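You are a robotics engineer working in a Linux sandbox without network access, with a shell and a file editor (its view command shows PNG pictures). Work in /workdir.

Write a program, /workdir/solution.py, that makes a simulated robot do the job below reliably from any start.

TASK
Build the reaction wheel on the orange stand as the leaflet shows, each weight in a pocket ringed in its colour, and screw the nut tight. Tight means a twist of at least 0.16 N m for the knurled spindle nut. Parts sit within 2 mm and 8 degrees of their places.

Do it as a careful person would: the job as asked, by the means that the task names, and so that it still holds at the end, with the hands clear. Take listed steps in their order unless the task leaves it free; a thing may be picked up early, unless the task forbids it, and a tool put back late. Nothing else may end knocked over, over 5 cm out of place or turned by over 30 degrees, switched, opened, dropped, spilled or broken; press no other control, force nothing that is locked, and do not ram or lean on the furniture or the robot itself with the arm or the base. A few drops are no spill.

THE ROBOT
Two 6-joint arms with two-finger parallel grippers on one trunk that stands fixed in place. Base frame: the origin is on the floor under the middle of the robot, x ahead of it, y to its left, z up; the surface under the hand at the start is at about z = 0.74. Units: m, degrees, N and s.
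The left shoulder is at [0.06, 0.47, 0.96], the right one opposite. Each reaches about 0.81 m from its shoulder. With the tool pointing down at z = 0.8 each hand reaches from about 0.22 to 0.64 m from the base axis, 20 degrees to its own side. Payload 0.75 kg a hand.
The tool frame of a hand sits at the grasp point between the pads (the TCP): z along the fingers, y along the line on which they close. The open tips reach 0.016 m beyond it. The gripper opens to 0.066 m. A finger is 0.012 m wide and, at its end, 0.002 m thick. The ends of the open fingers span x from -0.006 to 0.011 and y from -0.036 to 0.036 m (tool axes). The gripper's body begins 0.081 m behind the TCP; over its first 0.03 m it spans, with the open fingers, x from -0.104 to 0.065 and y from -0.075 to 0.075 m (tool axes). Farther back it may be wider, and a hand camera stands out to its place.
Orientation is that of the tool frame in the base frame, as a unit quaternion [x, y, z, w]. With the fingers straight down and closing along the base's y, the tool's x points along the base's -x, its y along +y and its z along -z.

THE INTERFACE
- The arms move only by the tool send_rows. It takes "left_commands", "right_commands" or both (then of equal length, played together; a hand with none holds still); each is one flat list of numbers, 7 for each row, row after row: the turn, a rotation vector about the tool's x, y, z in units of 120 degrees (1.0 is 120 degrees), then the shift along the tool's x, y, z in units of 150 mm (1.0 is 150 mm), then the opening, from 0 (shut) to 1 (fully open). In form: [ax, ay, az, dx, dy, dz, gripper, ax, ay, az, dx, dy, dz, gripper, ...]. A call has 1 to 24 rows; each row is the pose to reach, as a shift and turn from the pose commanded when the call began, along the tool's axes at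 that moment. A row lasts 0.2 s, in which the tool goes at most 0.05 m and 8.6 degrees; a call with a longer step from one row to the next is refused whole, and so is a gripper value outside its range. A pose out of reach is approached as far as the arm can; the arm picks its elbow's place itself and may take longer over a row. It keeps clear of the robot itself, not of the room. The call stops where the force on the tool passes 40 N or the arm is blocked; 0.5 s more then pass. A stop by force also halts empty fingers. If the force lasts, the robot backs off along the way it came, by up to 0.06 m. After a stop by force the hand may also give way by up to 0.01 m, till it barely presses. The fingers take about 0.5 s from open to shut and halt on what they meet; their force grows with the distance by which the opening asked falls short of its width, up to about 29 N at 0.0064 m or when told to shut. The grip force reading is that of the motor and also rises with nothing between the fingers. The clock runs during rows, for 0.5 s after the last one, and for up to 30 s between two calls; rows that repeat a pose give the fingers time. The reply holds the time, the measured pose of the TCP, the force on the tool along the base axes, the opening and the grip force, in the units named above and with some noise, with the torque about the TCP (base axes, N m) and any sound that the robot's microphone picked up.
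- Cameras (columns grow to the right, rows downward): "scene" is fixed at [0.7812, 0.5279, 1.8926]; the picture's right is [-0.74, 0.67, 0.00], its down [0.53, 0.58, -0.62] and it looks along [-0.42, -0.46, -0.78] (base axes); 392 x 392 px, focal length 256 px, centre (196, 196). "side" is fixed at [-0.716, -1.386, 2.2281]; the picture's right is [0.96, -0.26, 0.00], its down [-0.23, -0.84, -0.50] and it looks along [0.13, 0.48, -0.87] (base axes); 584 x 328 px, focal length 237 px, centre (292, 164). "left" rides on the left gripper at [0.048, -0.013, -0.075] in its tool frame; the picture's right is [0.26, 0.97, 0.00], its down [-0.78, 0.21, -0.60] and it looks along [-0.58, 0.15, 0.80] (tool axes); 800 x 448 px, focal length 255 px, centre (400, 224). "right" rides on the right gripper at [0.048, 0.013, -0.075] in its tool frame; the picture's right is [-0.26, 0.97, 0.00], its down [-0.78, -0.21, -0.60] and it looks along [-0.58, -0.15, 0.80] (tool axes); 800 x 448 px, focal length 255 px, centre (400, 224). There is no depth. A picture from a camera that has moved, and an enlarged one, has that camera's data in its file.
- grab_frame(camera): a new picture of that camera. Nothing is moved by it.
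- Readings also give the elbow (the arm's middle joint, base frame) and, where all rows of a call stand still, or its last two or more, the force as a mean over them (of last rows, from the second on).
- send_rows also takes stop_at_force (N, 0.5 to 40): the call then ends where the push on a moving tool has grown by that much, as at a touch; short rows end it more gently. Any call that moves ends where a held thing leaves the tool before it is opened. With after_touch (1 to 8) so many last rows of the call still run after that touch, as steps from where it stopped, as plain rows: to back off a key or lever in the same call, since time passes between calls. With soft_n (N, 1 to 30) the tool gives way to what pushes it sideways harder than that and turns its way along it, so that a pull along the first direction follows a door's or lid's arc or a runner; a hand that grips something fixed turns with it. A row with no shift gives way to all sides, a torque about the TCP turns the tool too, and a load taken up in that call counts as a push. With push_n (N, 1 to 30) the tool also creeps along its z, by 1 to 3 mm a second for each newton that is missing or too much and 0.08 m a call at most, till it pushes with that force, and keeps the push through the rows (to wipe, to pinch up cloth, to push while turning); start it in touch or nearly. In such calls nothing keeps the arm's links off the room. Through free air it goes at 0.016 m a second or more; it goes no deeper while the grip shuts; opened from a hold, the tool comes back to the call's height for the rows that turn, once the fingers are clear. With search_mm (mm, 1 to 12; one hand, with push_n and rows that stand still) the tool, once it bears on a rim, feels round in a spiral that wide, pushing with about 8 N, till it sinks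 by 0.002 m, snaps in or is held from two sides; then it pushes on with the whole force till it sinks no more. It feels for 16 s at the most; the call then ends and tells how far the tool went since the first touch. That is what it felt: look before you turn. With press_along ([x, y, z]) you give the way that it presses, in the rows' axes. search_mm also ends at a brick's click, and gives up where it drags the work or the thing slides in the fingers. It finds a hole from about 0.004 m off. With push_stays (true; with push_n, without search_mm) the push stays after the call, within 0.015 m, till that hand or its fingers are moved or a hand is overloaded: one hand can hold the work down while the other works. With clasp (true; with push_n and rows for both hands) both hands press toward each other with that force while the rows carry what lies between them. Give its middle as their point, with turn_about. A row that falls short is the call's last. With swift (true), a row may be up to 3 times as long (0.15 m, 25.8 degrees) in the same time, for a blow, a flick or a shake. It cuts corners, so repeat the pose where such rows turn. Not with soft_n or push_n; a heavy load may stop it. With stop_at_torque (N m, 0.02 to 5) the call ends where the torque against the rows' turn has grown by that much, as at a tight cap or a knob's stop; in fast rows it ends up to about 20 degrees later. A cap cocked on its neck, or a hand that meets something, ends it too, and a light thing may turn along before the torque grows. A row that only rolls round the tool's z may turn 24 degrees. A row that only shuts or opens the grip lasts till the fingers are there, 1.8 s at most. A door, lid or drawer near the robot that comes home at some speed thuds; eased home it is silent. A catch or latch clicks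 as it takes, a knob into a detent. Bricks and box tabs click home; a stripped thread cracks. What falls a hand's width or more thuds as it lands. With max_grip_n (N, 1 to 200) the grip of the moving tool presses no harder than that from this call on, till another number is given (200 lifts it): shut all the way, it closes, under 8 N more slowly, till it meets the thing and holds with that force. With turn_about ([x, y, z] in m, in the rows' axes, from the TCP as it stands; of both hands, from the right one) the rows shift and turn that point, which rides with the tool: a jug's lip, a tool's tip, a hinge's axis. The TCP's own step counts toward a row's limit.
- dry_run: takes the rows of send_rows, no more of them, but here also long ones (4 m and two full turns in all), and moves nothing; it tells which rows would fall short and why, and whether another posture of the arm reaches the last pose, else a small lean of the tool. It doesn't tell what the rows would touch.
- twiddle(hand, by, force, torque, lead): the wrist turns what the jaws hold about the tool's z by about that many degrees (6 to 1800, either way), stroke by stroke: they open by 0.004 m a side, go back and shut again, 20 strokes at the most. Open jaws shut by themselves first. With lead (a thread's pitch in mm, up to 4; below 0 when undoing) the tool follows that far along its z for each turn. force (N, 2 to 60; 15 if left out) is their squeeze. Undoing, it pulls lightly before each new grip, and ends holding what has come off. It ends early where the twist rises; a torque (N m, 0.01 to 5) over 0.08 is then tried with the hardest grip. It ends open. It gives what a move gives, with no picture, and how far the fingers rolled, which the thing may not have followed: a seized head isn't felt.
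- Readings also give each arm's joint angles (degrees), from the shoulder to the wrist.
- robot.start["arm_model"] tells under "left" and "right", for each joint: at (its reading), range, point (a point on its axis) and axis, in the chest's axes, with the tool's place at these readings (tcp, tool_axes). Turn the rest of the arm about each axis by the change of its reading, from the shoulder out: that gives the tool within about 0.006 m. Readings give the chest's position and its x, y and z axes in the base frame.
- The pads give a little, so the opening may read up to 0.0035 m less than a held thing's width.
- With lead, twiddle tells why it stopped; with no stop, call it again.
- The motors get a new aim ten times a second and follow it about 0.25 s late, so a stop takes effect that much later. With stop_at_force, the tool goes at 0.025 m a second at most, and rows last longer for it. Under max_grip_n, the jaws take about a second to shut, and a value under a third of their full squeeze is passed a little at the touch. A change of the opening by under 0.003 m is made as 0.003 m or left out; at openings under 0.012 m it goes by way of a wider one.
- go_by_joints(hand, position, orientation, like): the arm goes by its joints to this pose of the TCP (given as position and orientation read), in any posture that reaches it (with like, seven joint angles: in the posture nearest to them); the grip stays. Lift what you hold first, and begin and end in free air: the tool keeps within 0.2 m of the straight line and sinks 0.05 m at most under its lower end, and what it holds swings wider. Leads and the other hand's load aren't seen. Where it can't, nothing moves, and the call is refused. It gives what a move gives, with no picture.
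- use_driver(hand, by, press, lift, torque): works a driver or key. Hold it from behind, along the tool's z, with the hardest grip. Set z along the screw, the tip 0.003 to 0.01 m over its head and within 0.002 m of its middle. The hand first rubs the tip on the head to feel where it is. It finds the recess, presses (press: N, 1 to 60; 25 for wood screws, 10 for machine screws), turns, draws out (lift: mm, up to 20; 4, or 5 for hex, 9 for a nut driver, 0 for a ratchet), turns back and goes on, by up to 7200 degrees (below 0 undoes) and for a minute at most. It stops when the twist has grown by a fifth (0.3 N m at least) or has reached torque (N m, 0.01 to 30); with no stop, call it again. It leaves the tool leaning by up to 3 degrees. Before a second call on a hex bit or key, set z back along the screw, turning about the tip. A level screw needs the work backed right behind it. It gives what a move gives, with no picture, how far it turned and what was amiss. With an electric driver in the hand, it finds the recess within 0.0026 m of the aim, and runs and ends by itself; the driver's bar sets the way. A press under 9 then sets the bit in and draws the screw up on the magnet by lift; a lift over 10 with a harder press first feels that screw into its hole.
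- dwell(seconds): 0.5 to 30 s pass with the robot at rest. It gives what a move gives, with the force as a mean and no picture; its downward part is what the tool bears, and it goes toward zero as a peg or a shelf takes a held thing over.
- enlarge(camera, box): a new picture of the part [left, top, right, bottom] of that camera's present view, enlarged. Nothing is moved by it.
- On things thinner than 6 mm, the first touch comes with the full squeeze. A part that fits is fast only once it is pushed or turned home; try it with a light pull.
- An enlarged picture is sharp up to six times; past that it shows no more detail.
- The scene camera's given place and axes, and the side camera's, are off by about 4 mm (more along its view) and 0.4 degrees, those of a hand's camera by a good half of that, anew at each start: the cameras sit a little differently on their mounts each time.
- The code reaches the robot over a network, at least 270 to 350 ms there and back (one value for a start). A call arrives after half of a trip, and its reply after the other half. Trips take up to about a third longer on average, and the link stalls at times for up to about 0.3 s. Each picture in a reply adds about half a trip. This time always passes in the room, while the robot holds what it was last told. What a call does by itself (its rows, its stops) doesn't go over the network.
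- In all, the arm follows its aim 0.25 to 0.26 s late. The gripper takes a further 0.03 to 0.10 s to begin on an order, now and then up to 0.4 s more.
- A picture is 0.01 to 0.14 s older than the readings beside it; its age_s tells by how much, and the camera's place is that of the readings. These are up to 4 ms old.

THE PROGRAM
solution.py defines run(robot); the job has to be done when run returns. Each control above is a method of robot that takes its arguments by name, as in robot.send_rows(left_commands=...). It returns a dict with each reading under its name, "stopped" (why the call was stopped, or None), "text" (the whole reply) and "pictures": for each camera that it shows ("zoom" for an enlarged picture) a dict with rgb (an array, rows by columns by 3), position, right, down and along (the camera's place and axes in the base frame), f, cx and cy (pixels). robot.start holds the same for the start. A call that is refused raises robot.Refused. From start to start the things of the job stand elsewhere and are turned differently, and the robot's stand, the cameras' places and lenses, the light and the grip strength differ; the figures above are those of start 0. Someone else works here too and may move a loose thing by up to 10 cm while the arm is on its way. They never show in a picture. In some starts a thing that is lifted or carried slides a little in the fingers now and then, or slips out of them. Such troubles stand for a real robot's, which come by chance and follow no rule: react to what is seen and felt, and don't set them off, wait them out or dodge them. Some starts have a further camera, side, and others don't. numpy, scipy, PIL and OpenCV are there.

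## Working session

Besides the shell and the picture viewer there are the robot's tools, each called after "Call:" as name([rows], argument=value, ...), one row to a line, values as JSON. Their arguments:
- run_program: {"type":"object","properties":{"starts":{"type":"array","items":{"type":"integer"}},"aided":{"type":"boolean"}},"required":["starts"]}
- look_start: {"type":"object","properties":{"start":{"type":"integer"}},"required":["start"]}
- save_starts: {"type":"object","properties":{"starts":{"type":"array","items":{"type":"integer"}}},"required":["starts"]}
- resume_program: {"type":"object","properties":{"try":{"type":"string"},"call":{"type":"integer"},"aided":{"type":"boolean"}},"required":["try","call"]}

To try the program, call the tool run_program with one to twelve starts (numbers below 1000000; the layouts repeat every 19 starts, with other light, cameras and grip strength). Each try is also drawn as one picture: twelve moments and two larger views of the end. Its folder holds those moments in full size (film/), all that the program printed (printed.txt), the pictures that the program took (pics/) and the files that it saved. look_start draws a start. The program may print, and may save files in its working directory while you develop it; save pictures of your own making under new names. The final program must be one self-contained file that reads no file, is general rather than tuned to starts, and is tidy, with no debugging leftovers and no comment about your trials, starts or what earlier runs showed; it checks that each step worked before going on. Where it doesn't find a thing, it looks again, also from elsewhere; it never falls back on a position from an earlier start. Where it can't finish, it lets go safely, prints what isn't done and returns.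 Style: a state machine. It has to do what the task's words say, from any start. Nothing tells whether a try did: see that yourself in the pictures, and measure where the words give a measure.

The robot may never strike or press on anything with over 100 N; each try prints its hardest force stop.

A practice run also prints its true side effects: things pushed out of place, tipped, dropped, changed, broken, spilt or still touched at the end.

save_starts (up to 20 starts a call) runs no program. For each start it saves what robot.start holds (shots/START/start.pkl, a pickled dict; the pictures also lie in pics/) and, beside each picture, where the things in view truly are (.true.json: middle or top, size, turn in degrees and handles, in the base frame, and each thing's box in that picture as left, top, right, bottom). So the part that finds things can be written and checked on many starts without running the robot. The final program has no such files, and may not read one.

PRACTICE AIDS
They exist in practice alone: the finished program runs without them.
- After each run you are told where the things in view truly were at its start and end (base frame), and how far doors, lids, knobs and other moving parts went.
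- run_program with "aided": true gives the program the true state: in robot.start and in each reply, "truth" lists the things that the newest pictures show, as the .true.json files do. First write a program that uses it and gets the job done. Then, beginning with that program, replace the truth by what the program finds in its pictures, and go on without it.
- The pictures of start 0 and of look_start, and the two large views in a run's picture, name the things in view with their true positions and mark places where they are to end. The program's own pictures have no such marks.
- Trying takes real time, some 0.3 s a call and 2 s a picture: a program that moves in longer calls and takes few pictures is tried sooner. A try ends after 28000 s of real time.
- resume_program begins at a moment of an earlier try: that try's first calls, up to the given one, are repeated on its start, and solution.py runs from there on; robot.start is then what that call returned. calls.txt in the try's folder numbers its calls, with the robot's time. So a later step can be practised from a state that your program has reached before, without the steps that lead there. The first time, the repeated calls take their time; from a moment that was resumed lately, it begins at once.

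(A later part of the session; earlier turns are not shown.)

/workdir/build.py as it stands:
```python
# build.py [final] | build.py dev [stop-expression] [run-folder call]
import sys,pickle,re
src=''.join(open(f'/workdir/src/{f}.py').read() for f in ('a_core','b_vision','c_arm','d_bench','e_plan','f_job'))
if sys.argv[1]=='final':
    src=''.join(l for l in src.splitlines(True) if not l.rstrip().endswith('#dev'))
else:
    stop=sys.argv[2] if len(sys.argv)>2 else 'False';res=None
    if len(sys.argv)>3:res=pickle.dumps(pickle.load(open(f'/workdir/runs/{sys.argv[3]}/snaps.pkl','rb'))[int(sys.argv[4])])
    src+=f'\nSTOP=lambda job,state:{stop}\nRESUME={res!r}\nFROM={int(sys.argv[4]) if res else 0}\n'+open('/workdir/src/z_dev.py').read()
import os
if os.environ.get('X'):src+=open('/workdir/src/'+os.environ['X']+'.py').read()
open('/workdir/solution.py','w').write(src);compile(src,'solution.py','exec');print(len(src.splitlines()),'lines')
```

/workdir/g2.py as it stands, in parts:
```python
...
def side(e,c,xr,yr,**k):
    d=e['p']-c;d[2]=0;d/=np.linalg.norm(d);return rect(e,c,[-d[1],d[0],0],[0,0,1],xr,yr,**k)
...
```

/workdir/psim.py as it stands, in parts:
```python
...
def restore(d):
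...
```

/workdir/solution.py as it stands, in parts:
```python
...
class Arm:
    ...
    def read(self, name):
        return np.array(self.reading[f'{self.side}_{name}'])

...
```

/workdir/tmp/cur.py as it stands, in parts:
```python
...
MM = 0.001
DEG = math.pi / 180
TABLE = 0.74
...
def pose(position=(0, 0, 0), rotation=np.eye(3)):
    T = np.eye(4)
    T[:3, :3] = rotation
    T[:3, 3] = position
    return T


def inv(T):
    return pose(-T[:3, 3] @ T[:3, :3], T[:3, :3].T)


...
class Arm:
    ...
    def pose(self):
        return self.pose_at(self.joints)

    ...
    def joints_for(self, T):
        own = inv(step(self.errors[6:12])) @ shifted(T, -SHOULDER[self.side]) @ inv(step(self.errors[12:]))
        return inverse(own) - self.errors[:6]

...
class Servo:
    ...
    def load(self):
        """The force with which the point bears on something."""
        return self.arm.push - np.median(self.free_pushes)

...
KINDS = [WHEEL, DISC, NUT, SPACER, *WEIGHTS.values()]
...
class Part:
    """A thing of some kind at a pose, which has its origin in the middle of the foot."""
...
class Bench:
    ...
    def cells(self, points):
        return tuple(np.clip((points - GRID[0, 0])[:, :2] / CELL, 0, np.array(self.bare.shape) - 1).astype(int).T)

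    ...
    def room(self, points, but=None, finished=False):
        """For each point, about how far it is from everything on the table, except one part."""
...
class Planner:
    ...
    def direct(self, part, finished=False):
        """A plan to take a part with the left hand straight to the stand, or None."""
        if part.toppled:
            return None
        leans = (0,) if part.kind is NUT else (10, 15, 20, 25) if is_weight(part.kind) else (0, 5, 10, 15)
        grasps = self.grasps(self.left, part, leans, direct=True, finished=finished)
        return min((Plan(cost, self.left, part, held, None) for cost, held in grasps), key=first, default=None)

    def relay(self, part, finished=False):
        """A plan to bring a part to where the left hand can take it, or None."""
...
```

View /workdir/runs/060_start128/film.png

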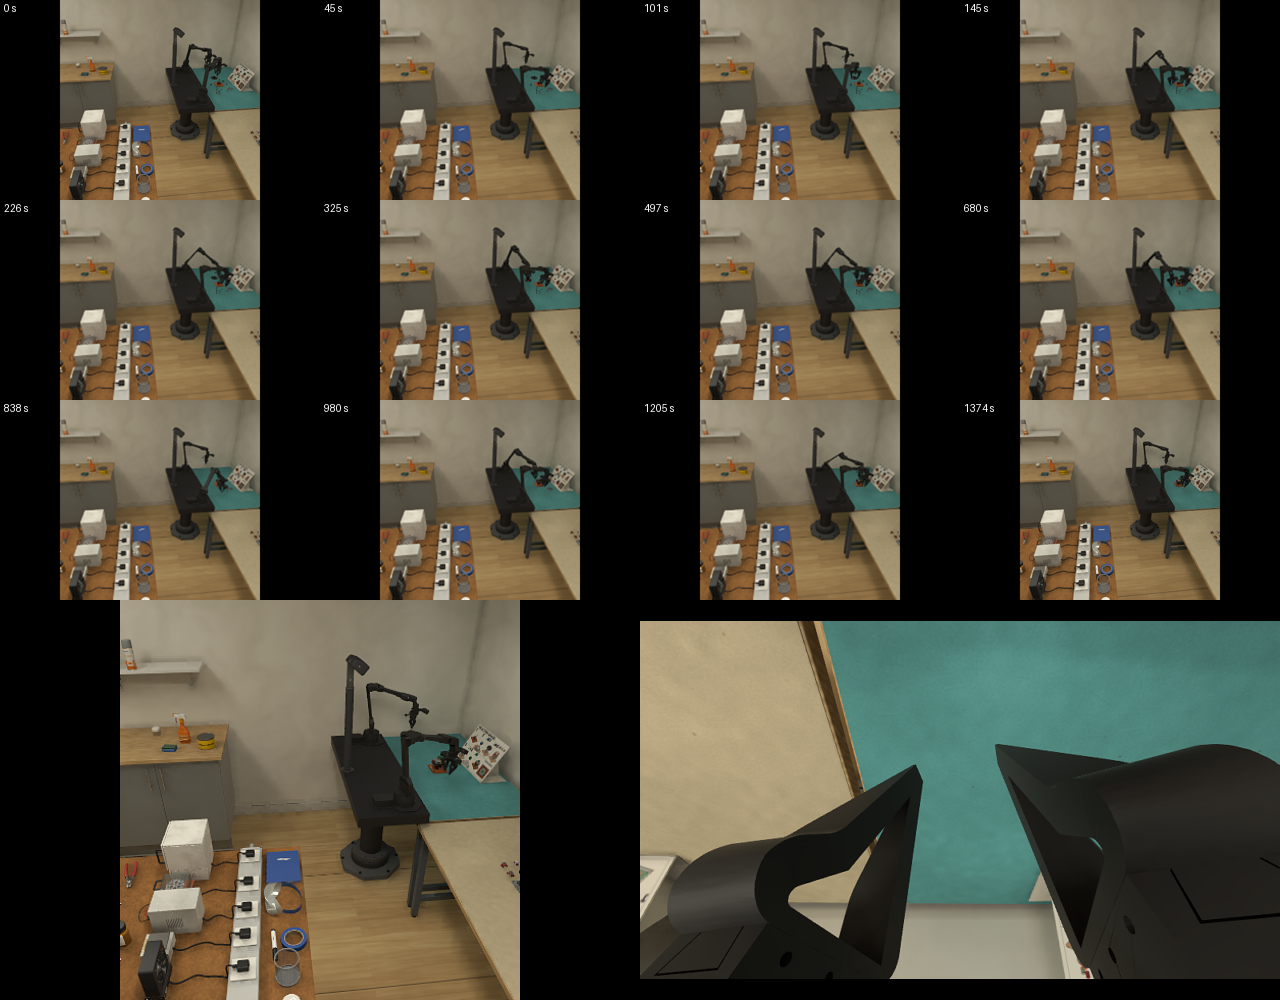

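```bash
cd /workdir; ls runs/060_start113 runs/060_start113/pics | head -20; cat pj.py; head -5 runs/060_start113/calls.txt; sed -n 66,90p runs/060_start113/calls.txt | cut -c1-160
```

```text
runs/060_start113:
calls.txt
film
film.png
pics
printed.txt
solution.py

runs/060_start113/pics:
000_left.json
000_left.png
000_right.json
000_right.png
000_scene.json
000_scene.png
000_side.json
000_side.png
004_zoom.json
004_zoom.png
005_zoom.json
# pj.py run first last cols scale : pictures taken between two calls, with the read height of the camera
import sys,glob,json,cv2,numpy as np
r,a,b,cols,sc=sys.argv[1],int(sys.argv[2]),int(sys.argv[3]),int(sys.argv[4]),float(sys.argv[5])
L=[l.split() for l in open(f'runs/{r}/calls.txt')];P=[l for l in L if l[3]!='send_rows']
F=sorted([f for f in glob.glob(f'runs/{r}/pics/*.png') if not f.split('/')[-1].startswith('000')],key=lambda f:int(f.split('/')[-1].split('_')[0]))[-len(P):]
ims=[]
for l,f in zip(P,F):
    if a<=int(l[0])<=b:
        j=json.load(open(f[:-4]+'.json'));print(l[0],f.split('/')[-1],{k:np.round(v,4).tolist() for k,v in j.items() if k in('position','along')})
        im=cv2.resize(cv2.imread(f)[:,100:700],None,fx=sc,fy=sc,interpolation=cv2.INTER_AREA);cv2.putText(im,l[0],(4,16),0,0.6,(255,255,255),2);ims.append(im)
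while len(ims)%cols:ims.append(0*ims[0])
cv2.imwrite('tmp/m.png',np.vstack([np.hstack(ims[i:i+cols]) for i in range(0,len(ims),cols)]))
1 3.2 s send_rows
2 5.6 s send_rows
3 5.9 s enlarge
4 6.4 s enlarge
5 9.5 s send_rows
66 118.0 s send_rows
67 118.3 s grab_frame
68 121.1 s send_rows
69 121.4 s grab_frame
70 124.8 s send_rows
71 125.0 s grab_frame
72 127.8 s send_rows
73 129.6 s send_rows
74 129.8 s enlarge
75 131.8 s send_rows
76 134.0 s send_rows
77 135.8 s send_rows
78 136.1 s grab_frame
79 137.3 s enlarge
80 139.6 s send_rows
81 139.9 s grab_frame
82 142.5 s send_rows
83 144.3 s send_rows
84 144.6 s enlarge
85 145.8 s send_rows
86 146.8 s send_rows
87 147.8 s send_rows
88 148.8 s send_rows
89 150.0 s send_rows
90 151.0 s send_rows
```

```bash
cd /workdir; python3 - <<'E'
import glob,cv2,numpy as np
ims=[]
for s in [110,111,112,113,114,115,116,117,118,119,120,128]:
    F=sorted([f for f in glob.glob(f'runs/060_start{s}/pics/*_zoom.png')],key=lambda f:int(f.split('/')[-1].split('_')[0]))
    im=cv2.resize(cv2.imread(F[-1])[:,160:640],None,fx=.7,fy=.7,interpolation=cv2.INTER_AREA);cv2.putText(im,str(s),(4,18),0,0.6,(255,255,255),2);ims.append(im)
cv2.imwrite('tmp/ends.png',np.vstack([np.hstack(ims[i:i+4]) for i in range(0,12,4)]))
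E
python3 pj.py 060_start113 69 84 3 0.6 >/dev/null
```

```text
(no output)
```

View /workdir/tmp/ends.png

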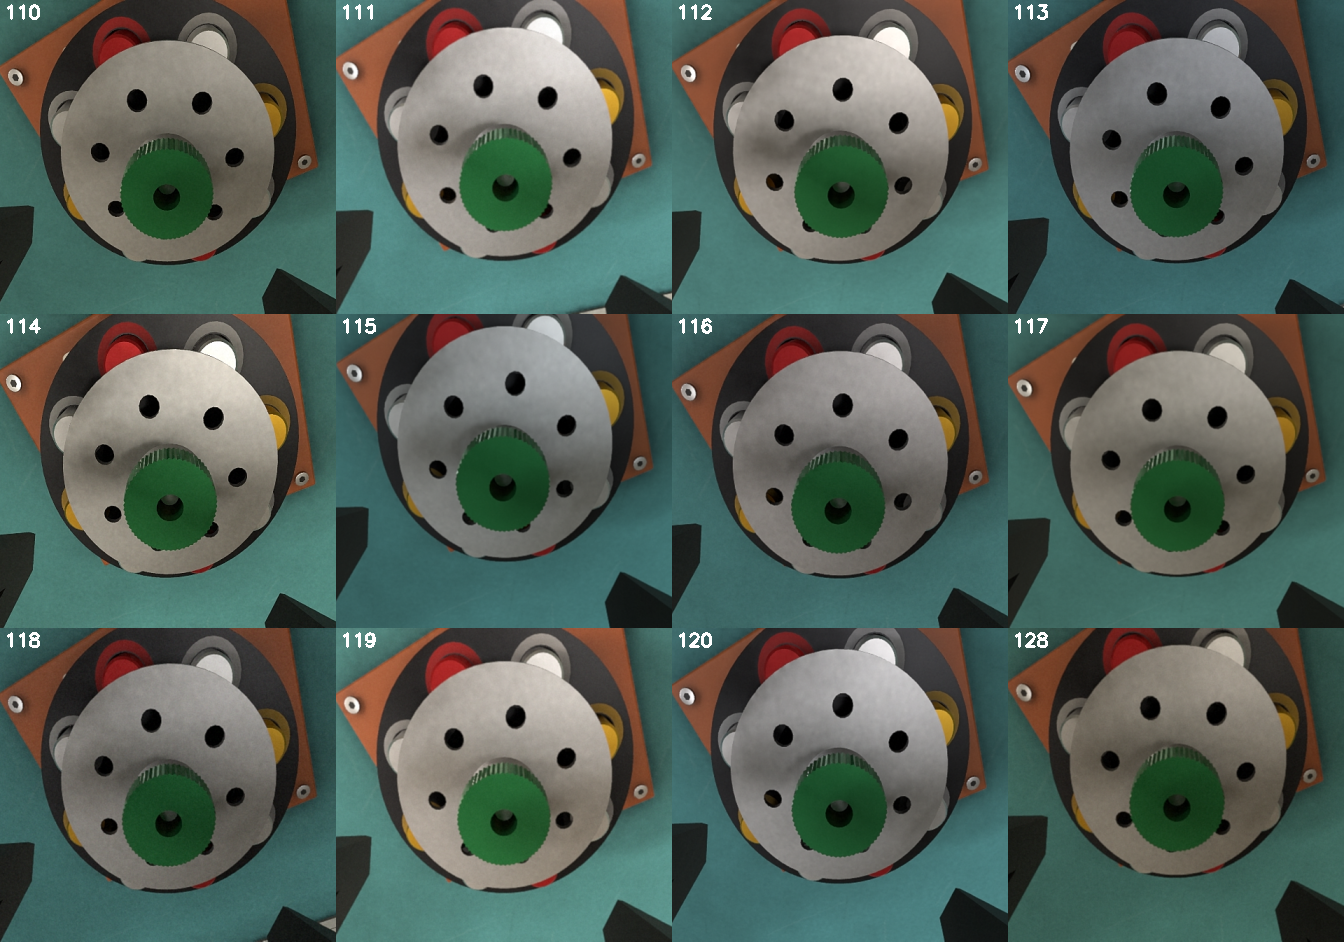

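View /workdir/tmp/m.png

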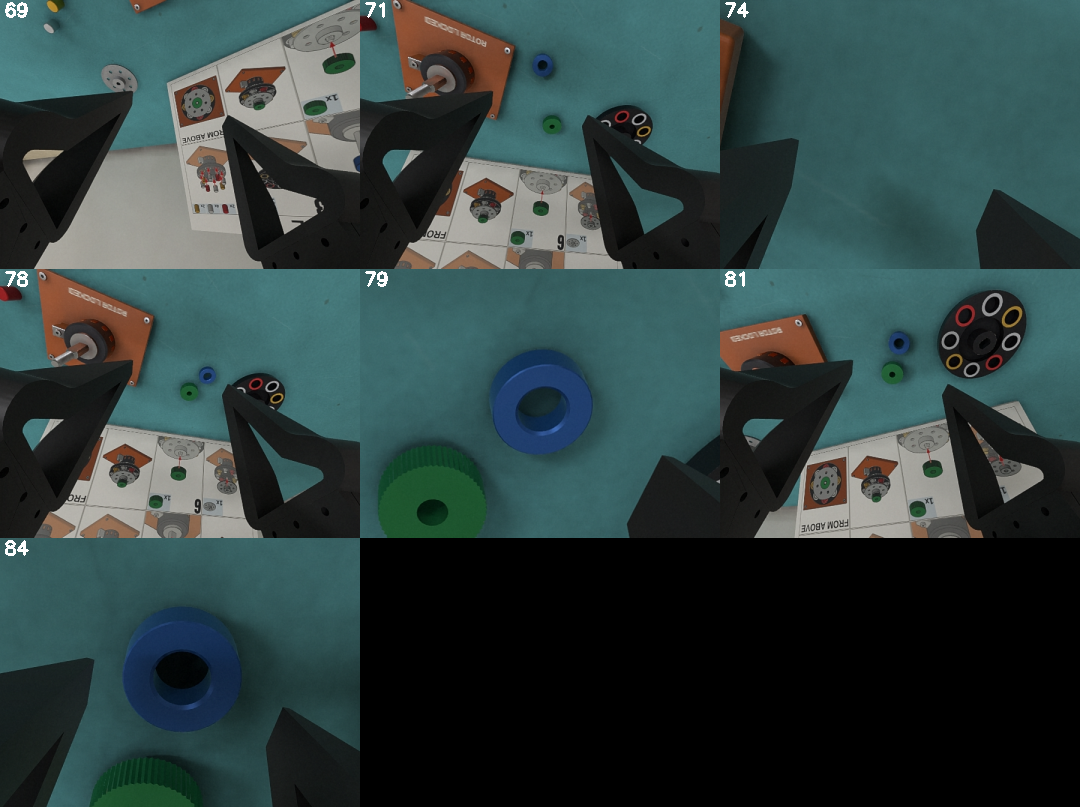

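```bash
cd /workdir; python3 - <<'E'
import re
for s in (111,112,114,116,117,128):
    L=[l.split() for l in open(f'runs/060_start{s}/calls.txt')]
    t=''.join({'send_rows':'s','enlarge':'e','grab_frame':'g'}[l[3]] for l in L)
    print(s,[m.start()+1 for m in re.finditer('g[e]*ssesssg',t)])
E
X= python3 build.py dev "job.setbacks>20"; cmp tmp/final_060.py solution.py | head -1
```

```text
111 []
112 []
114 []
116 [601]
117 [225]
128 [501]
2022 lines
tmp/final_060.py solution.py differ: byte 29771, line 676
```

Call:
run_program(starts=[111,112,114,116,117,128], aided=true)

```text
start 111: the program ran to its end; ended at 1049 s after 774 calls; force stops 0; side effects: none; picture: runs/061_start111/film.png
truly, at the start (base frame, m): spacer ring middle [0.517, 0.274, 0.745], turned -60.0 degrees; pocketed reaction wheel middle [0.41, 0.351, 0.751], turned -78.0 degrees; brass rim weight middle [0.411, 0.001, 0.75], turned -67.0 degrees; steel rim weight middle [0.444, 0.002, 0.75], turned -118.0 degrees; aluminium rim weight middle [0.323, -0.046, 0.75], turned -61.0 degrees; steel rim weight middle [0.453, -0.105, 0.75], turned -115.0 degrees; brass rim weight middle [0.35, 0.021, 0.75], turned -92.0 degrees; steel rim weight middle [0.488, -0.105, 0.75], turned -79.0 degrees; aluminium rim weight middle [0.432, -0.033, 0.75], turned -124.0 degrees; steel rim weight middle [0.47, -0.064, 0.75], turned -63.0 degrees; clamp disc middle [0.589, -0.076, 0.746], turned -85.0 degrees; knurled spindle nut middle [0.578, 0.24, 0.747], turned -91.0 degrees
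truly, at the end (base frame, m): pocketed reaction wheel middle [0.492, 0.11, 0.805], turned -89.0 degrees; brass rim weight middle [0.493, 0.073, 0.807], turned -56.0 degrees; steel rim weight middle [0.466, 0.135, 0.807], turned -124.0 degrees; aluminium rim weight middle [0.455, 0.109, 0.807], turned -41.0 degrees; steel rim weight middle [0.518, 0.136, 0.807], turned -83.0 degrees; brass rim weight middle [0.492, 0.147, 0.807], turned -69.0 degrees; steel rim weight middle [0.518, 0.084, 0.807], turned -48.0 degrees; aluminium rim weight middle [0.529, 0.111, 0.807], turned -104.0 degrees; steel rim weight middle [0.466, 0.083, 0.807], turned -54.0 degrees; clamp disc middle [0.492, 0.11, 0.823], turned -35.0 degrees; knurled spindle nut middle [0.492, 0.11, 0.838], turned 78.0 degrees
The wheel is built and the nut is tight.
real 773 s, cpu 38 s, 774 calls, 136 pictures

start 112: the program ran to its end; ended at 1305 s after 916 calls; force stops 0; side effects: none; picture: runs/061_start112/film.png
truly, at the start (base frame, m): spacer ring middle [0.449, 0.235, 0.745], turned -63.0 degrees; pocketed reaction wheel middle [0.524, 0.349, 0.751], turned -90.0 degrees; steel rim weight middle [0.45, 0.003, 0.75], turned -74.0 degrees; aluminium rim weight middle [0.563, -0.132, 0.75], turned -122.0 degrees; steel rim weight middle [0.592, -0.044, 0.75], turned -64.0 degrees; brass rim weight middle [0.434, -0.108, 0.75], turned -68.0 degrees; steel rim weight middle [0.499, -0.065, 0.75], turned -109.0 degrees; aluminium rim weight middle [0.46, -0.042, 0.75], turned -125.0 degrees; steel rim weight middle [0.384, 0.075, 0.75], turned -121.0 degrees; clamp disc middle [0.615, 0.027, 0.746], turned -88.0 degrees; knurled spindle nut middle [0.614, 0.229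, 0.747], turned -63.0 degrees
truly, at the end (base frame, m): pocketed reaction wheel middle [0.492, 0.11, 0.805], turned -91.0 degrees; brass rim weight middle [0.492, 0.073, 0.807], turned -54.0 degrees; steel rim weight middle [0.466, 0.136, 0.807], turned -62.0 degrees; aluminium rim weight middle [0.529, 0.109, 0.807], turned -84.0 degrees; steel rim weight middle [0.519, 0.135, 0.807], turned -29.0 degrees; brass rim weight middle [0.493, 0.147, 0.807], turned -36.0 degrees; steel rim weight middle [0.518, 0.083, 0.807], turned -82.0 degrees; aluminium rim weight middle [0.455, 0.11, 0.807], turned -140.0 degrees; steel rim weight middle [0.466, 0.084, 0.807], turned -116.0 degrees; clamp disc middle [0.492, 0.11, 0.823], turned -15.0 degrees; knurled spindle nut middle [0.492, 0.11, 0.838], turned 108.0 degrees
Setback: the spacer could not be taken.
The wheel is built and the nut is tight.
real 969 s, cpu 54 s, 916 calls, 165 pictures

start 114: the program ran to its end; ended at 1132 s after 820 calls; force stops 0; side effects: none; picture: runs/061_start114/film.png
truly, at the start (base frame, m): spacer ring middle [0.4, 0.207, 0.745], turned -93.0 degrees; pocketed reaction wheel middle [0.555, 0.369, 0.751], turned -61.0 degrees; brass rim weight middle [0.371, -0.063, 0.75], turned -86.0 degrees; steel rim weight middle [0.369, 0.055, 0.75], turned -113.0 degrees; aluminium rim weight middle [0.327, -0.113, 0.75], turned -63.0 degrees; steel rim weight middle [0.552, -0.109, 0.75], turned -74.0 degrees; brass rim weight middle [0.382, -0.005, 0.75], turned -55.0 degrees; steel rim weight middle [0.397, -0.145, 0.75], turned -106.0 degrees; steel rim weight middle [0.497, -0.061, 0.75], turned -85.0 degrees; clamp disc middle [0.589, -0.025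, 0.746], turned -84.0 degrees; knurled spindle nut middle [0.513, 0.229, 0.747], turned -57.0 degrees
truly, at the end (base frame, m): pocketed reaction wheel middle [0.492, 0.11, 0.805], turned -90.0 degrees; brass rim weight middle [0.493, 0.147, 0.807], turned -59.0 degrees; steel rim weight middle [0.466, 0.136, 0.807], turned -96.0 degrees; aluminium rim weight middle [0.455, 0.11, 0.807], turned -38.0 degrees; steel rim weight middle [0.466, 0.084, 0.807], turned -40.0 degrees; brass rim weight middle [0.492, 0.073, 0.807], turned -40.0 degrees; steel rim weight middle [0.519, 0.136, 0.807], turned -61.0 degrees; aluminium rim weight middle [0.529, 0.109, 0.807], turned -169.0 degrees; steel rim weight middle [0.518, 0.084, 0.807], turned -53.0 degrees; clamp disc middle [0.492, 0.11, 0.823], turned -63.0 degrees; knurled spindle nut middle [0.492, 0.11, 0.838], turned 121.0 degrees
Setback: the red weight could not be taken.
The wheel is built and the nut is tight.
real 840 s, cpu 45 s, 820 calls, 154 pictures

start 116: the program ran to its end; ended at 1345 s after 914 calls; force stops 0; side effects: none; picture: runs/061_start116/film.png
truly, at the start (base frame, m): spacer ring middle [0.385, 0.199, 0.745], turned -86.0 degrees; pocketed reaction wheel middle [0.565, 0.342, 0.751], turned -38.0 degrees; brass rim weight middle [0.399, 0.042, 0.75], turned -60.0 degrees; aluminium rim weight middle [0.338, -0.079, 0.75], turned -116.0 degrees; steel rim weight middle [0.503, -0.071, 0.75], turned -117.0 degrees; brass rim weight middle [0.371, -0.099, 0.75], turned -103.0 degrees; steel rim weight middle [0.388, -0.134, 0.75], turned -122.0 degrees; aluminium rim weight middle [0.576, -0.003, 0.75], turned -116.0 degrees; clamp disc middle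 [0.587, -0.112, 0.746], turned -101.0 degrees; knurled spindle nut middle [0.6, 0.153, 0.747], turned -94.0 degrees
truly, at the end (base frame, m): pocketed reaction wheel middle [0.492, 0.11, 0.805], turned -94.0 degrees; brass rim weight middle [0.495, 0.147, 0.807], turned -46.0 degrees; steel rim weight middle [0.517, 0.082, 0.807], turned -61.0 degrees; aluminium rim weight middle [0.455, 0.112, 0.807], turned -99.0 degrees; steel rim weight middle [0.464, 0.086, 0.807], turned -93.0 degrees; brass rim weight middle [0.49, 0.073, 0.807], turned -86.0 degrees; steel rim weight middle [0.468, 0.138, 0.807], turned -86.0 degrees; aluminium rim weight middle [0.529, 0.107, 0.807], turned -85.0 degrees; steel rim weight middle [0.52, 0.134, 0.807], turned -28.0 degrees; clamp disc middle [0.492, 0.11, 0.823], turned -60.0 degrees; knurled spindle nut middle [0.492, 0.11, 0.838], turned 131.0 degrees
The wheel is built and the nut is tight.
real 989 s, cpu 49 s, 914 calls, 159 pictures

start 117: the program ran to its end; ended at 1121 s after 818 calls; force stops 0; side effects: none; picture: runs/061_start117/film.png
truly, at the start (base frame, m): spacer ring middle [0.4, 0.159, 0.745], turned -94.0 degrees; pocketed reaction wheel middle [0.557, 0.341, 0.751], turned -68.0 degrees; steel rim weight middle [0.343, 0.092, 0.75], turned -115.0 degrees; aluminium rim weight middle [0.378, -0.114, 0.75], turned -53.0 degrees; brass rim weight middle [0.319, -0.05, 0.75], turned -66.0 degrees; steel rim weight middle [0.415, -0.125, 0.75], turned -105.0 degrees; aluminium rim weight middle [0.452, -0.032, 0.75], turned -62.0 degrees; steel rim weight middle [0.376, 0.018, 0.75], turned -110.0 degrees; clamp disc middle [0.621, -0.092, 0.746], turned -84.0 degrees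; knurled spindle nut middle [0.607, 0.19, 0.747], turned -87.0 degrees
truly, at the end (base frame, m): pocketed reaction wheel middle [0.492, 0.11, 0.805], turned -87.0 degrees; brass rim weight middle [0.494, 0.073, 0.807], turned -76.0 degrees; steel rim weight middle [0.467, 0.083, 0.807], turned -104.0 degrees; aluminium rim weight middle [0.529, 0.112, 0.807], turned -26.0 degrees; steel rim weight middle [0.517, 0.138, 0.807], turned -37.0 degrees; brass rim weight middle [0.49, 0.147, 0.807], turned -35.0 degrees; steel rim weight middle [0.519, 0.086, 0.807], turned -64.0 degrees; aluminium rim weight middle [0.455, 0.109, 0.807], turned -70.0 degrees; steel rim weight middle [0.465, 0.135, 0.807], turned -91.0 degrees; clamp disc middle [0.492, 0.11, 0.823], turned -38.0 degrees; knurled spindle nut middle [0.492, 0.11, 0.838], turned 106.0 degrees
The wheel is built and the nut is tight.
real 805 s, cpu 45 s, 818 calls, 149 pictures

start 128: the program ran to its end; ended at 1204 s after 856 calls; force stops 0; side effects: none; picture: runs/061_start128/film.png
truly, at the start (base frame, m): spacer ring middle [0.375, 0.116, 0.745], turned -67.0 degrees; pocketed reaction wheel middle [0.498, 0.334, 0.751], turned -21.0 degrees; brass rim weight middle [0.396, -0.072, 0.75], turned -118.0 degrees; steel rim weight middle [0.423, -0.007, 0.75], turned -61.0 degrees; aluminium rim weight middle [0.371, -0.141, 0.75], turned -103.0 degrees; steel rim weight middle [0.536, -0.107, 0.75], turned -111.0 degrees; brass rim weight middle [0.418, -0.109, 0.75], turned -72.0 degrees; steel rim weight middle [0.405, -0.164, 0.75], turned -65.0 degrees; aluminium rim weight middle [0.605, 0.093, 0.75], turned -83.0 degrees; clamp disc middle [0.609,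 -0.031, 0.746], turned -94.0 degrees; knurled spindle nut middle [0.589, 0.196, 0.747], turned -101.0 degrees
truly, at the end (base frame, m): pocketed reaction wheel middle [0.492, 0.11, 0.805], turned -90.0 degrees; brass rim weight middle [0.492, 0.147, 0.807], turned -96.0 degrees; steel rim weight middle [0.466, 0.136, 0.807], turned -46.0 degrees; aluminium rim weight middle [0.529, 0.11, 0.807], turned -63.0 degrees; steel rim weight middle [0.518, 0.136, 0.807], turned -70.0 degrees; brass rim weight middle [0.492, 0.073, 0.807], turned -37.0 degrees; steel rim weight middle [0.518, 0.084, 0.807], turned -28.0 degrees; aluminium rim weight middle [0.455, 0.11, 0.807], turned -33.0 degrees; steel rim weight middle [0.466, 0.084, 0.807], turned -91.0 degrees; clamp disc middle [0.492, 0.11, 0.823], turned -38.0 degrees; knurled spindle nut middle [0.492, 0.11, 0.838], turned 75.0 degrees
Setback: the brass weight could not be taken.
The wheel is built and the nut is tight.
real 868 s, cpu 52 s, 856 calls, 162 pictures
```

```bash
cd /workdir; cp tmp/final_060.py solution.py; cmp solution.py runs/060_start110/solution.py && echo same; for s in 111 112 114 116 117 128; do python3 - $s <<'E'
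import sys,re,numpy as np
t=open(f'runs/061_start{sys.argv[1]}/log.txt').read()
a,b=t.split('== TIGHTEN')[0],t.split('== TIGHTEN')[-1]
tq=lambda x:[float(m.split(',')[2]) for m in re.findall(r'tq \[([^\]]*)\]',x)]
A,B=tq(a),tq(b);print(sys.argv[1],'drag %.2f'%np.median(A),'last',B[-3:],'net %.3f'%(np.mean(B[-3:])-np.median(A)),t.count('!!'))
E
done
python3 pj.py 060_start116 601 612 4 0.5 >/dev/null; cp tmp/m.png tmp/m1.png; python3 pj.py 060_start117 225 236 4 0.5 >/dev/null; cp tmp/m.png tmp/m2.png; python3 pj.py 060_start128 501 512 4 0.5 > /dev/null; python3 -c "
import cv2,numpy as np
cv2.imwrite('tmp/m.png',np.vstack([cv2.imread(f)[:224] for f in ('tmp/m1.png','tmp/m2.png','tmp/m.png')]))"
```

```text
same
111 drag 0.04 last [0.27, 0.29, 0.28] net 0.240 0
112 drag 0.03 last [0.27, 0.27, 0.28] net 0.243 0
114 drag 0.04 last [0.24, 0.29, 0.27] net 0.232 10
116 drag 0.04 last [0.26, 0.26, 0.3] net 0.233 755
117 drag 0.03 last [0.27, 0.27, 0.3] net 0.250 0
128 drag 0.02 last [0.24, 0.27, 0.32] net 0.257 0
```

View /workdir/tmp/m.png

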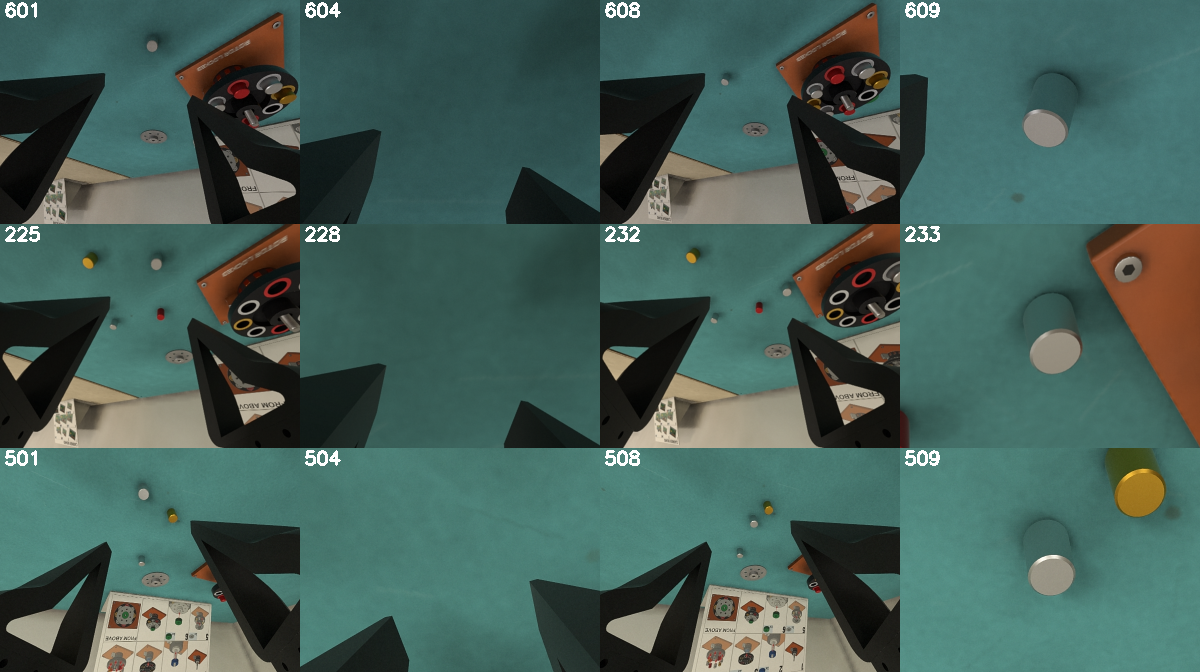

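```bash
cd /workdir; grep '!!' runs/061_start114/log.txt | cut -c1-220 | head -10; grep '!!' runs/061_start116/log.txt | cut -c1-220 | sed -n '1,4p;300p;755p'; grep '!!' runs/061_start116/log.txt | sed 's/[0-9.-]\+/N/g' | sort | uniq -c | sort -rn | head
```

```text
  !! 563 None ['left hand out of reach, approached as far as the arm can: row 1 (row 1: joint 2 at its end (1 is at the shoulder); short by 0.01 m and 1.0 degrees)']
  !! 566 None ['left hand out of reach, approached as far as the arm can: row 1 (row 1: joint 2 at its end (1 is at the shoulder); short by 0.008 m and 1.0 degrees)']
  !! 568 None ['left hand out of reach, approached as far as the arm can: row 1 (row 1: joint 2 at its end (1 is at the shoulder); short by 0.012 m and 1.0 degrees)']
  !! 569 None ['left hand out of reach, approached as far as the arm can: row 1 (row 1: joint 2 at its end (1 is at the shoulder); short by 0.013 m and 1.0 degrees)']
  !! 570 None ['left hand out of reach, approached as far as the arm can: row 1 (row 1: joint 2 at its end (1 is at the shoulder); short by 0.017 m and 1.0 degrees)']
  !! 571 None ['left hand out of reach, approached as far as the arm can: row 1 (row 1: joint 2 at its end (1 is at the shoulder); short by 0.019 m and 1.0 degrees)']
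  !! 572 None ['left hand out of reach, approached as far as the arm can: row 1 (row 1: joint 2 at its end (1 is at the shoulder); short by 0.01 m and 1.0 degrees)']
  !! 573 None ['left hand out of reach, approached as far as the arm can: row 1 (row 1: joint 2 at its end (1 is at the shoulder); short by 0.011 m and 1.0 degrees)']
  !! 574 None ['left hand out of reach, approached as far as the arm can: row 1 (row 1: joint 2 at its end (1 is at the shoulder); short by 0.011 m and 1.0 degrees)']
  !! 575 None ['left hand out of reach, approached as far as the arm can: row 1 (row 1: joint 2 at its end (1 is at the shoulder); short by 0.009 m and 0.0 degrees)']
  !! 1 None ['head pan, tilt: [11.9, 60.6]']
  !! 2 None ['head pan, tilt: [11.9, 60.6]']
  !! 5 None ['head pan, tilt: [11.9, 60.6]']
  !! 7 None ['head pan, tilt: [11.9, 60.6]']
  !! 390 None ['head pan, tilt: [11.9, 60.6]']
  !! 914 None ['head pan, tilt: [11.9, 60.6]']
    755   !! N None ['head pan, tilt: [N, N]']
```

```bash
cd /workdir; n=$(grep -n '!! 563' runs/061_start114/log.txt | cut -d: -f1); sed -n "$((n-22)),$((n+45))p" runs/061_start114/log.txt | grep -v '!!' | cut -c1-160
```

```text
  #94 in steel weight q 0.93 seen 0.56 off [ 0.8 -0.6 -0.8] [-1.1 -0.1 -0. ]
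== CHECK call 539 t734
  #95 wheel wheel q 0.86 seen 0.56 off [ 0.  -0.3  0. ] [-0.   0.   0.7]
  #96 check steel weight q 0.85 seen 1.00 off [0.4 0.3 1.8] [ 1.4 -2.6 -0. ]
== CHOOSE call 542 t736
  plan right red weight [574.2  43.6 740. ] cost 109.2 lean 45 joints [44.1 67.5 43.9  1.8 23.5  1.2] [382.7  20.9 742.4]
== APPROACH call 542 t736
== GRASP call 545 t740
  #97 grasp red weight q 0.00 seen 1.00 off [-1.2 -4.8  0. ] [0. 0. 0.]
SETBACK 548 the red weight could not be taken
== RECOVER call 548 t740
  lost at [568.2  38.3 781. ] 0.0266 [('brass rim', None, [0.014, 0.014, 0.02]), ('aluminium', None, [0.014, 0.014, 0.02]), ('steel rim', None, [0.014, 0.014, 0
== SEARCH call 552 t740
  #98 real red weight q 0.88 seen 1.00 off [-2.4 -1.2  1.8] [ 0. -0. -0.]
  bench [('clamp', 591, -24), ('nut', 514, 231), ('red w', 642, 76)]
== CHOOSE call 554 t740
  plan left red weight [642.1  75.9 740. ] cost 145.6 lean 55 joints [-22.2  73.7  36.6 -63.8  47.7  87.1] [567.8 273.4 740. ]
== APPROACH call 554 t740
== GRASP call 557 t766
  #99 grasp red weight q 0.97 seen 1.00 off [-2.5  2.9  0.2] [ 0. -0. -0.]
    561 m  -4.7  -0.0 z   5.9 (  5.7) lvl  12.9 load -0.7 sink  3.5 g 0.3 sw 0.0 trim [-0.2 -1.2] rot [-0.1  0.6  0.5]
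    562 m   2.4   1.4 z  14.5 ( 14.3) lvl  12.9 load  0.2 sink  0.0 g 0.3 sw 0.0 trim [-1.3 -6.8] rot [ 0.2 -0.9  0.9]
    563 m  -0.6   0.5 z  10.0 (  9.8) lvl   9.4 load -0.1 sink  3.5 g 0.3 sw 0.0 trim [-1.1 -4.3] rot [ 0.1 -0.6  0.8]
    564 m  -2.0   0.1 z   8.0 (  7.8) lvl   5.9 load -0.6 sink  3.5 g 0.3 sw 0.0 trim [-1.4 -5.2] rot [ 0.1 -0.5  0.5]
    565 m   0.1  -0.6 z  11.4 ( 11.2) lvl   5.9 load  0.7 sink  0.0 g 0.3 sw 0.0 trim [-2.  -7.7] rot [ 0.2 -1.1  0.4]
    566 m  -1.7  -0.9 z   8.4 (  8.2) lvl   2.4 load  1.0 sink  3.5 g 0.3 sw 0.0 trim [-1.8 -7.4] rot [ 0.1 -0.7  0.5]
    567 m  -0.0   0.8 z   7.7 (  7.5) lvl   2.4 load -0.1 sink  0.0 g 0.3 sw 0.0 trim [-1.9 -9.2] rot [ 0.6 -0.8  1. ]
    568 m  -0.0   0.4 z   7.7 (  7.5) lvl  -1.1 load -0.1 sink  3.5 g 0.3 sw 0.0 trim [-2.1 -9.2] rot [ 0.6 -0.8  0.9]
    569 m  -0.1  -0.0 z   5.8 (  5.6) lvl  -4.6 load -0.8 sink  3.5 g 0.3 sw 0.0 trim [-2.2 -9.2] rot [ 0.6 -0.9  1. ]
    570 m  -1.1  -0.6 z   4.1 (  3.9) lvl  -8.1 load -0.8 sink  3.5 g 0.3 sw 0.0 trim [-2.2 -9.2] rot [ 0.7 -0.9  0.7]
    571 m  -1.8  -0.8 z   0.3 (  0.1) lvl -10.8 load -0.9 sink  2.7 g 0.3 sw 0.0 trim [ -2.3 -10.4] rot [ 0.8 -0.8  0.7]
    572 m  -1.9  -0.9 z   0.2 ( -0.0) lvl -10.8 load  0.0 sink  0.0 g 0.3 sw 0.0 trim [ -2.6 -12.4] rot [ 0.7 -0.8  0.6]
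    573 m  -1.9  -1.0 z   0.1 ( -0.1) lvl -10.8 load -0.4 sink  0.0 g 0.3 sw 0.0 trim [ -2.8 -13. ] rot [ 0.6 -0.9  0.6]
    574 m  -2.8  -0.8 z  -1.7 ( -1.9) lvl -10.8 load -0.9 sink  0.0 g 0.3 sw 0.0 trim [ -3. -13.] rot [ 0.6 -0.4  1. ]
    575 m  -3.0  -1.5 z  -2.0 ( -2.2) lvl -10.8 load  0.5 sink  0.0 g 0.3 sw 0.0 trim [ -3.5 -13. ] rot [ 0.3 -0.2  1.1]
  #100 held red weight q 0.86 seen 0.69 foot [17.  -1.1 19.5] change [ 1.4 -1.1 -1.2] [ 0.6 -0.1 -1. ] gap 0.0126 32.8
== SET_DOWN call 578 t791
  #101 held red weight q 0.92 seen 0.69 foot [17.  -1.2 19.4] change [ 0.1 -0.2 -0.1] [ 0.1  0.  -0.4] gap 0.0126 33.1
    585 m   0.6  -2.7 z  11.2 ( 16.2) lvl  10.1 load -2.3 sink  3.5 g 0.3 sw 0.0 trim [ 0.8 -2.5] rot [-0.2 -0.7  0.1]
    586 m   0.6  -2.7 z   9.3 ( 14.3) lvl   6.6 load -0.1 sink  3.5 g 0.3 sw 0.0 trim [ 1.7 -1.3] rot [-0.2 -0.9  0.1]
    587 m  -1.2  -1.7 z   4.7 (  9.7) lvl   3.1 load  0.9 sink  3.5 g 0.3 sw 0.0 trim [2.7 0. ] rot [-0.4 -0.4 -0.1]
    588 m  -0.0  -2.0 z   1.1 (  6.1) lvl  -0.4 load -0.4 sink  3.5 g 0.3 sw 0.0 trim [ 3.2 -0.6] rot [-0.5 -0.4  0. ]
    589 m   0.7  -1.3 z  -0.8 (  4.2) lvl  -3.9 load  2.4 sink  3.5 g 0.3 sw 0.0 trim [ 3.8 -0. ] rot [-0.7 -0.4 -0. ]
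    590 m   0.7  -1.4 z  -0.8 (  4.2) lvl  -6.8 load  3.2 sink  2.9 g 0.3 sw 0.0 trim [4.3 1. ] rot [-0.8 -0.5  0. ]
    591 m   0.7  -1.3 z  -0.8 (  4.2) lvl  -9.8 load  3.4 sink  2.9 g 0.3 sw 0.0 trim [4.8 2. ] rot [-1.5 -0.3  0.3]
    592 m   0.6  -1.2 z  -0.8 (  4.2) lvl -12.7 load  8.7 sink  3.0 g 0.3 sw 0.0 trim [5.2 3. ] rot [-1.7 -0.3  0.6]
== CHOOSE call 594 t813
  plan left red weight [570.  272.1 740. ] cost 0.2 lean 15 joints [-20.   44.1  80.9  -3.3  40.9   1.5] None
== APPROACH call 594 t813
== GRASP call 596 t818
  #102 grasp red weight q 0.90 seen 1.00 off [-1.1  0.   1.6] [ 0. -0. -0.]
    600 m  -1.7  -0.4 z  19.4 ( 17.8) lvl  19.8 load -1.9 sink  3.5 g 0.3 sw 0.0 trim [0.3 0.3] rot [-0.1 -0.4 -0.1]
    601 m   0.5  -1.0 z  15.6 ( 14.0) lvl  16.3 load  0.2 sink  3.5 g 0.3 sw 0.0 trim [ 0.3 -1. ] rot [-0.2 -1.1 -0.2]
    602 m  -1.0  -0.9 z  11.3 (  9.7) lvl  12.8 load -0.8 sink  3.5 g 0.3 sw 0.0 trim [ 0.6 -0.6] rot [-0.2 -0.7 -0.2]
    603 m  -1.1  -0.5 z   7.1 (  5.5) lvl   9.3 load -0.3 sink  3.5 g 0.3 sw 0.0 trim [ 0.8 -1.4] rot [-0.1 -0.4 -0.3]
    604 m   1.0  -1.1 z   7.4 (  5.8) lvl   9.3 load -1.0 sink  0.0 g 0.3 sw 0.0 trim [ 1.  -2.3] rot [-0.4 -1.  -0.4]
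    605 m   0.1  -0.5 z   6.7 (  5.1) lvl   9.3 load -0.7 sink  0.0 g 0.3 sw 0.0 trim [ 1.3 -1.5] rot [-0.2 -0.9  0. ]
    606 m   0.6   0.3 z   4.2 (  2.6) lvl   5.8 load -0.1 sink  3.5 g 0.3 sw 0.0 trim [ 1.5 -1.5] rot [-0.1 -0.8 -0.1]
```

```bash
cd /workdir; cp solution.py tmp/cur.py; cat > pmap.py <<'E'
import sys;sys.argv,args=sys.argv[:1],sys.argv[1:]
from psim import *
run=args[0];kind={k.name[:3]:k for k in KINDS}[args[1]]
sn=pickle.load(open(f'runs/{run}/snaps.pkl','rb'))
d=[v[1] for k,v in sn.items() if isinstance(k,int) and v[0]=='APPROACH' and len(v[1]['mounted'])>=(int(args[2]))][0]
job=restore(d);b=job.bench;off=b.stand[:3,3]-[0.492,0.11,TABLE]
ys=np.arange(-0.16,0.321,0.02)
print(run,kind.name,len(b.mounted));print('    ',' '.join('%3d'%round(y*100) for y in ys))
for x in np.arange(0.54,0.741,0.02):
    row=[]
    for y in ys:
        p=np.array([x,y,TABLE])+off;b.loose=[]
        if b.room((p+0.002*Z)[None])[0]<kind.radius+2*MM or not b.bare[b.cells(p[None])].all():row.append('  #');continue
        part=Part(kind,pose(p));b.loose=[part];pl=job.planner.direct(part) or job.planner.relay(part)
        row.append('  X' if pl is None else '  .' if pl.spot is None else '%s%2d'%(pl.arm.side[0].upper(),pl.arm.joints_for(part.pose@inv(pl.held))[1]/DEG))
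    print('%.2f'%x,' '.join(row),flush=True)
E
(OMP_NUM_THREADS=1 python3 pmap.py 061_start114 red 8 > tmp/ps1.txt 2>&1 &  (OMP_NUM_THREADS=1 python3 pmap.py 061_start114 nut 11;  OMP_NUM_THREADS=1 python3 pmap.py 061_start114 cla 10) > tmp/ps2.txt 2>&1; wait); cat tmp/ps1.txt tmp/ps2.txt
```

```text
061_start114 red weight 8
     -16 -14 -12 -10  -8  -6  -4  -2   0   2   4   6   8  10  12  14  16  18  20  22  24  26  28  30  32
0.54 R47 R49 R51 R54 R57 R56 R60 R60 R60 R60   #   #   #   #   #   #   #   #   .   .   .   .   .   .   .
0.56 R50 R52 R55 R58 R57 R60 R60 R60 R60 R64   X   X   X   X   X   X L62   .   .   .   .   .   .   .   .
0.58 R54 R56 R59 R58 R57 R61 R60 R61 R65 R66 R67 R69 L73 L68 L65   .   .   .   .   .   .   .   .   .   .
0.60 R58 R57 R59 R58 R62 R61 R61 R62 R66 R67 R69   X   X   X   .   .   .   .   .   .   .   .   .   .   .
0.62 R58 R57 R60 R59 R63 R62 R63 R64 R68 R70   X   X   X L68 L64   .   .   .   .   .   .   .   .   .   .
0.64 R59 R58 R61 R61 R64 R64 R65 R66 R71 R73   X   X L72 L69 L66   .   .   .   .   .   .   .   .   .   .
0.66 R60 R63 R62 R62 R66 R66 R68 R72 R75   X   X   X   X   X L64 L64 L61   .   .   .   .   .   .   .   .
0.68 R62 R65 R64 R65 R68 R69 R74   X   X   X   #   #   #   #   #   #   #   #   # L63   .   .   .   .   .
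0.70 R64 R64 R67 R68 R72 R73   X   X   X   X   #   #   #   #   #   #   #   #   #   #   #   #   #   #   #
0.72 R67 R67 R70 R75   X   X   X   X   X   X   #   #   #   #   #   #   #   #   #   #   #   #   #   #   #
0.74 R70 R74 R75   X   X   X   X   X   X   X   #   #   #   #   #   #   #   #   #   #   #   #   #   #   #
061_start114 nut 11
     -16 -14 -12 -10  -8  -6  -4  -2   0   2   4   6   8  10  12  14  16  18  20  22  24  26  28  30  32
0.54 R59 R57 R56 R59 R58 R57 R61 R60 R60 R64   #   #   #   #   #   #   #   #   .   .   .   .   .   .   .
0.56 R59 R57 R60 R59 R58 R61 R61 R61 R61 R65   #   #   #   #   #   #   #   #   .   .   .   .   .   .   .
0.58 R59 R57 R60 R59 R58 R61 R61 R62 R66 R66 R68   X   X   X L66 L63 L59 L58 L60   .   .   .   .   .   .
0.60 R59 R57 R60 R59 R63 R62 R62 R63 R67 R68 R70   X   X   X L62 L61 L61 L59 L56 L58 L56   .   .   .   .
0.62 R59 R58 R61 R60 R63 R63 R64 R65 R69 R71   X   X   X   X L63 L64 L61 L60 L60 L58 L56 L59 L57 L55 L59
0.64 R60 R59 R62 R61 R65 R65 R66 R67 R72 R74   X   X   X L70 L67 L65 L60 L61 L61 L59 L57 L59 L58 L56 L55
0.66 R61 R64 R63 R63 R66 R67 R69 R73   X   X   X   X   X   X L62   X L59 L61 L62 L60 L58 L57 L60 L57 L56
0.68 R63 R66 R65 R66 R69 R70 R75   X   X   X   #   #   #   #   #   #   #   #   #   X   X   X   X   X   X
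0.70 R65 R65 R68 R69 R73 R74   X   X   X   X   #   #   #   #   #   #   #   #   #   #   #   #   #   #   #
0.72 R68 R68 R71   X   X   X   X   X   X   X   #   #   #   #   #   #   #   #   #   #   #   #   #   #   #
0.74 R71 R75   X   X   X   X   X   X   X   X   #   #   #   #   #   #   #   #   #   #   #   #   #   #   #
061_start114 clamp disc 10
     -16 -14 -12 -10  -8  -6  -4  -2   0   2   4   6   8  10  12  14  16  18  20  22  24  26  28  30  32
0.54 R59 R57 R56 R59 R58 R57 R61 R60 R60   #   #   #   #   #   #   #   #   #   #   .   .   .   .   .   .
0.56 R59 R57 R60 R59 R58 R61 R61 R61 R61   #   #   #   #   #   #   #   #   #   #   .   .   .   .   .   .
0.58 R58 R57 R60 R59 R58 R61 R61 R61 R65 R66   #   #   #   #   #   #   #   #   .   .   .   .   .   .   .
0.60 R59 R57 R60 R59 R62 R62 R62 R63 R67 R68 R70   X   X   X L62 L61   .   .   .   .   .   .   .   .   .
0.62 R59 R58 R61 R60 R63 R63 R64 R65 R69 R71   X   X   X   X L63 L64 L61   .   .   .   .   .   .   .   .
0.64 R60 R59 R62 R61 R64 R65 R66 R67 R72 R74   X   X   X L70 L67 L65 L60 L61 L61   .   .   .   .   .   .
0.66 R61 R64 R63 R63 R66 R67 R68 R73   X   X   X   X   X   X   X   X L66 L61 L62 L60 L58 L56 L60 L57   .
0.68 R63 R65 R65 R66 R69 R70 R75   X   X   X   #   #   #   #   #   #   #   #   #   X   X   X   X   X   X
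0.70 R65 R65 R68 R69 R72 R74   X   X   X   X   #   #   #   #   #   #   #   #   #   #   #   #   #   #   #
0.72 R68 R68 R71   X   X   X   X   X   X   X   #   #   #   #   #   #   #   #   #   #   #   #   #   #   #
0.74 R71 R75   X   X   X   X   X   X   X   X   #   #   #   #   #   #   #   #   #   #   #   #   #   #   #
```

```bash
cd /workdir; cmp solution.py runs/060_start110/solution.py && echo identical; grep -nE '#|"""' solution.py | grep -iE 'trial|earlier|debug|todo|\btries\b|start [0-9]|layout|truth'; grep -nE 'open\(|pickle|truth|\bdev\b|imwrite' solution.py; grep -n 'print(' solution.py; wc -l solution.py
```

```text
identical
1828:        """Sets the nut on the spindle, gives it a first turn, and tries with a light pull whether the thread took."""
1387:        print(f'Not done: {", ".join(undone)}.' if undone else 'The wheel is built and the nut is tight.')
1390:        print(f'Setback: {reason}.')
1508:        print('The orange stand is nowhere to be seen.')
1569:            print('Nowhere to be seen:', ', '.join(self.missing()) + '.')
1914 solution.py
```

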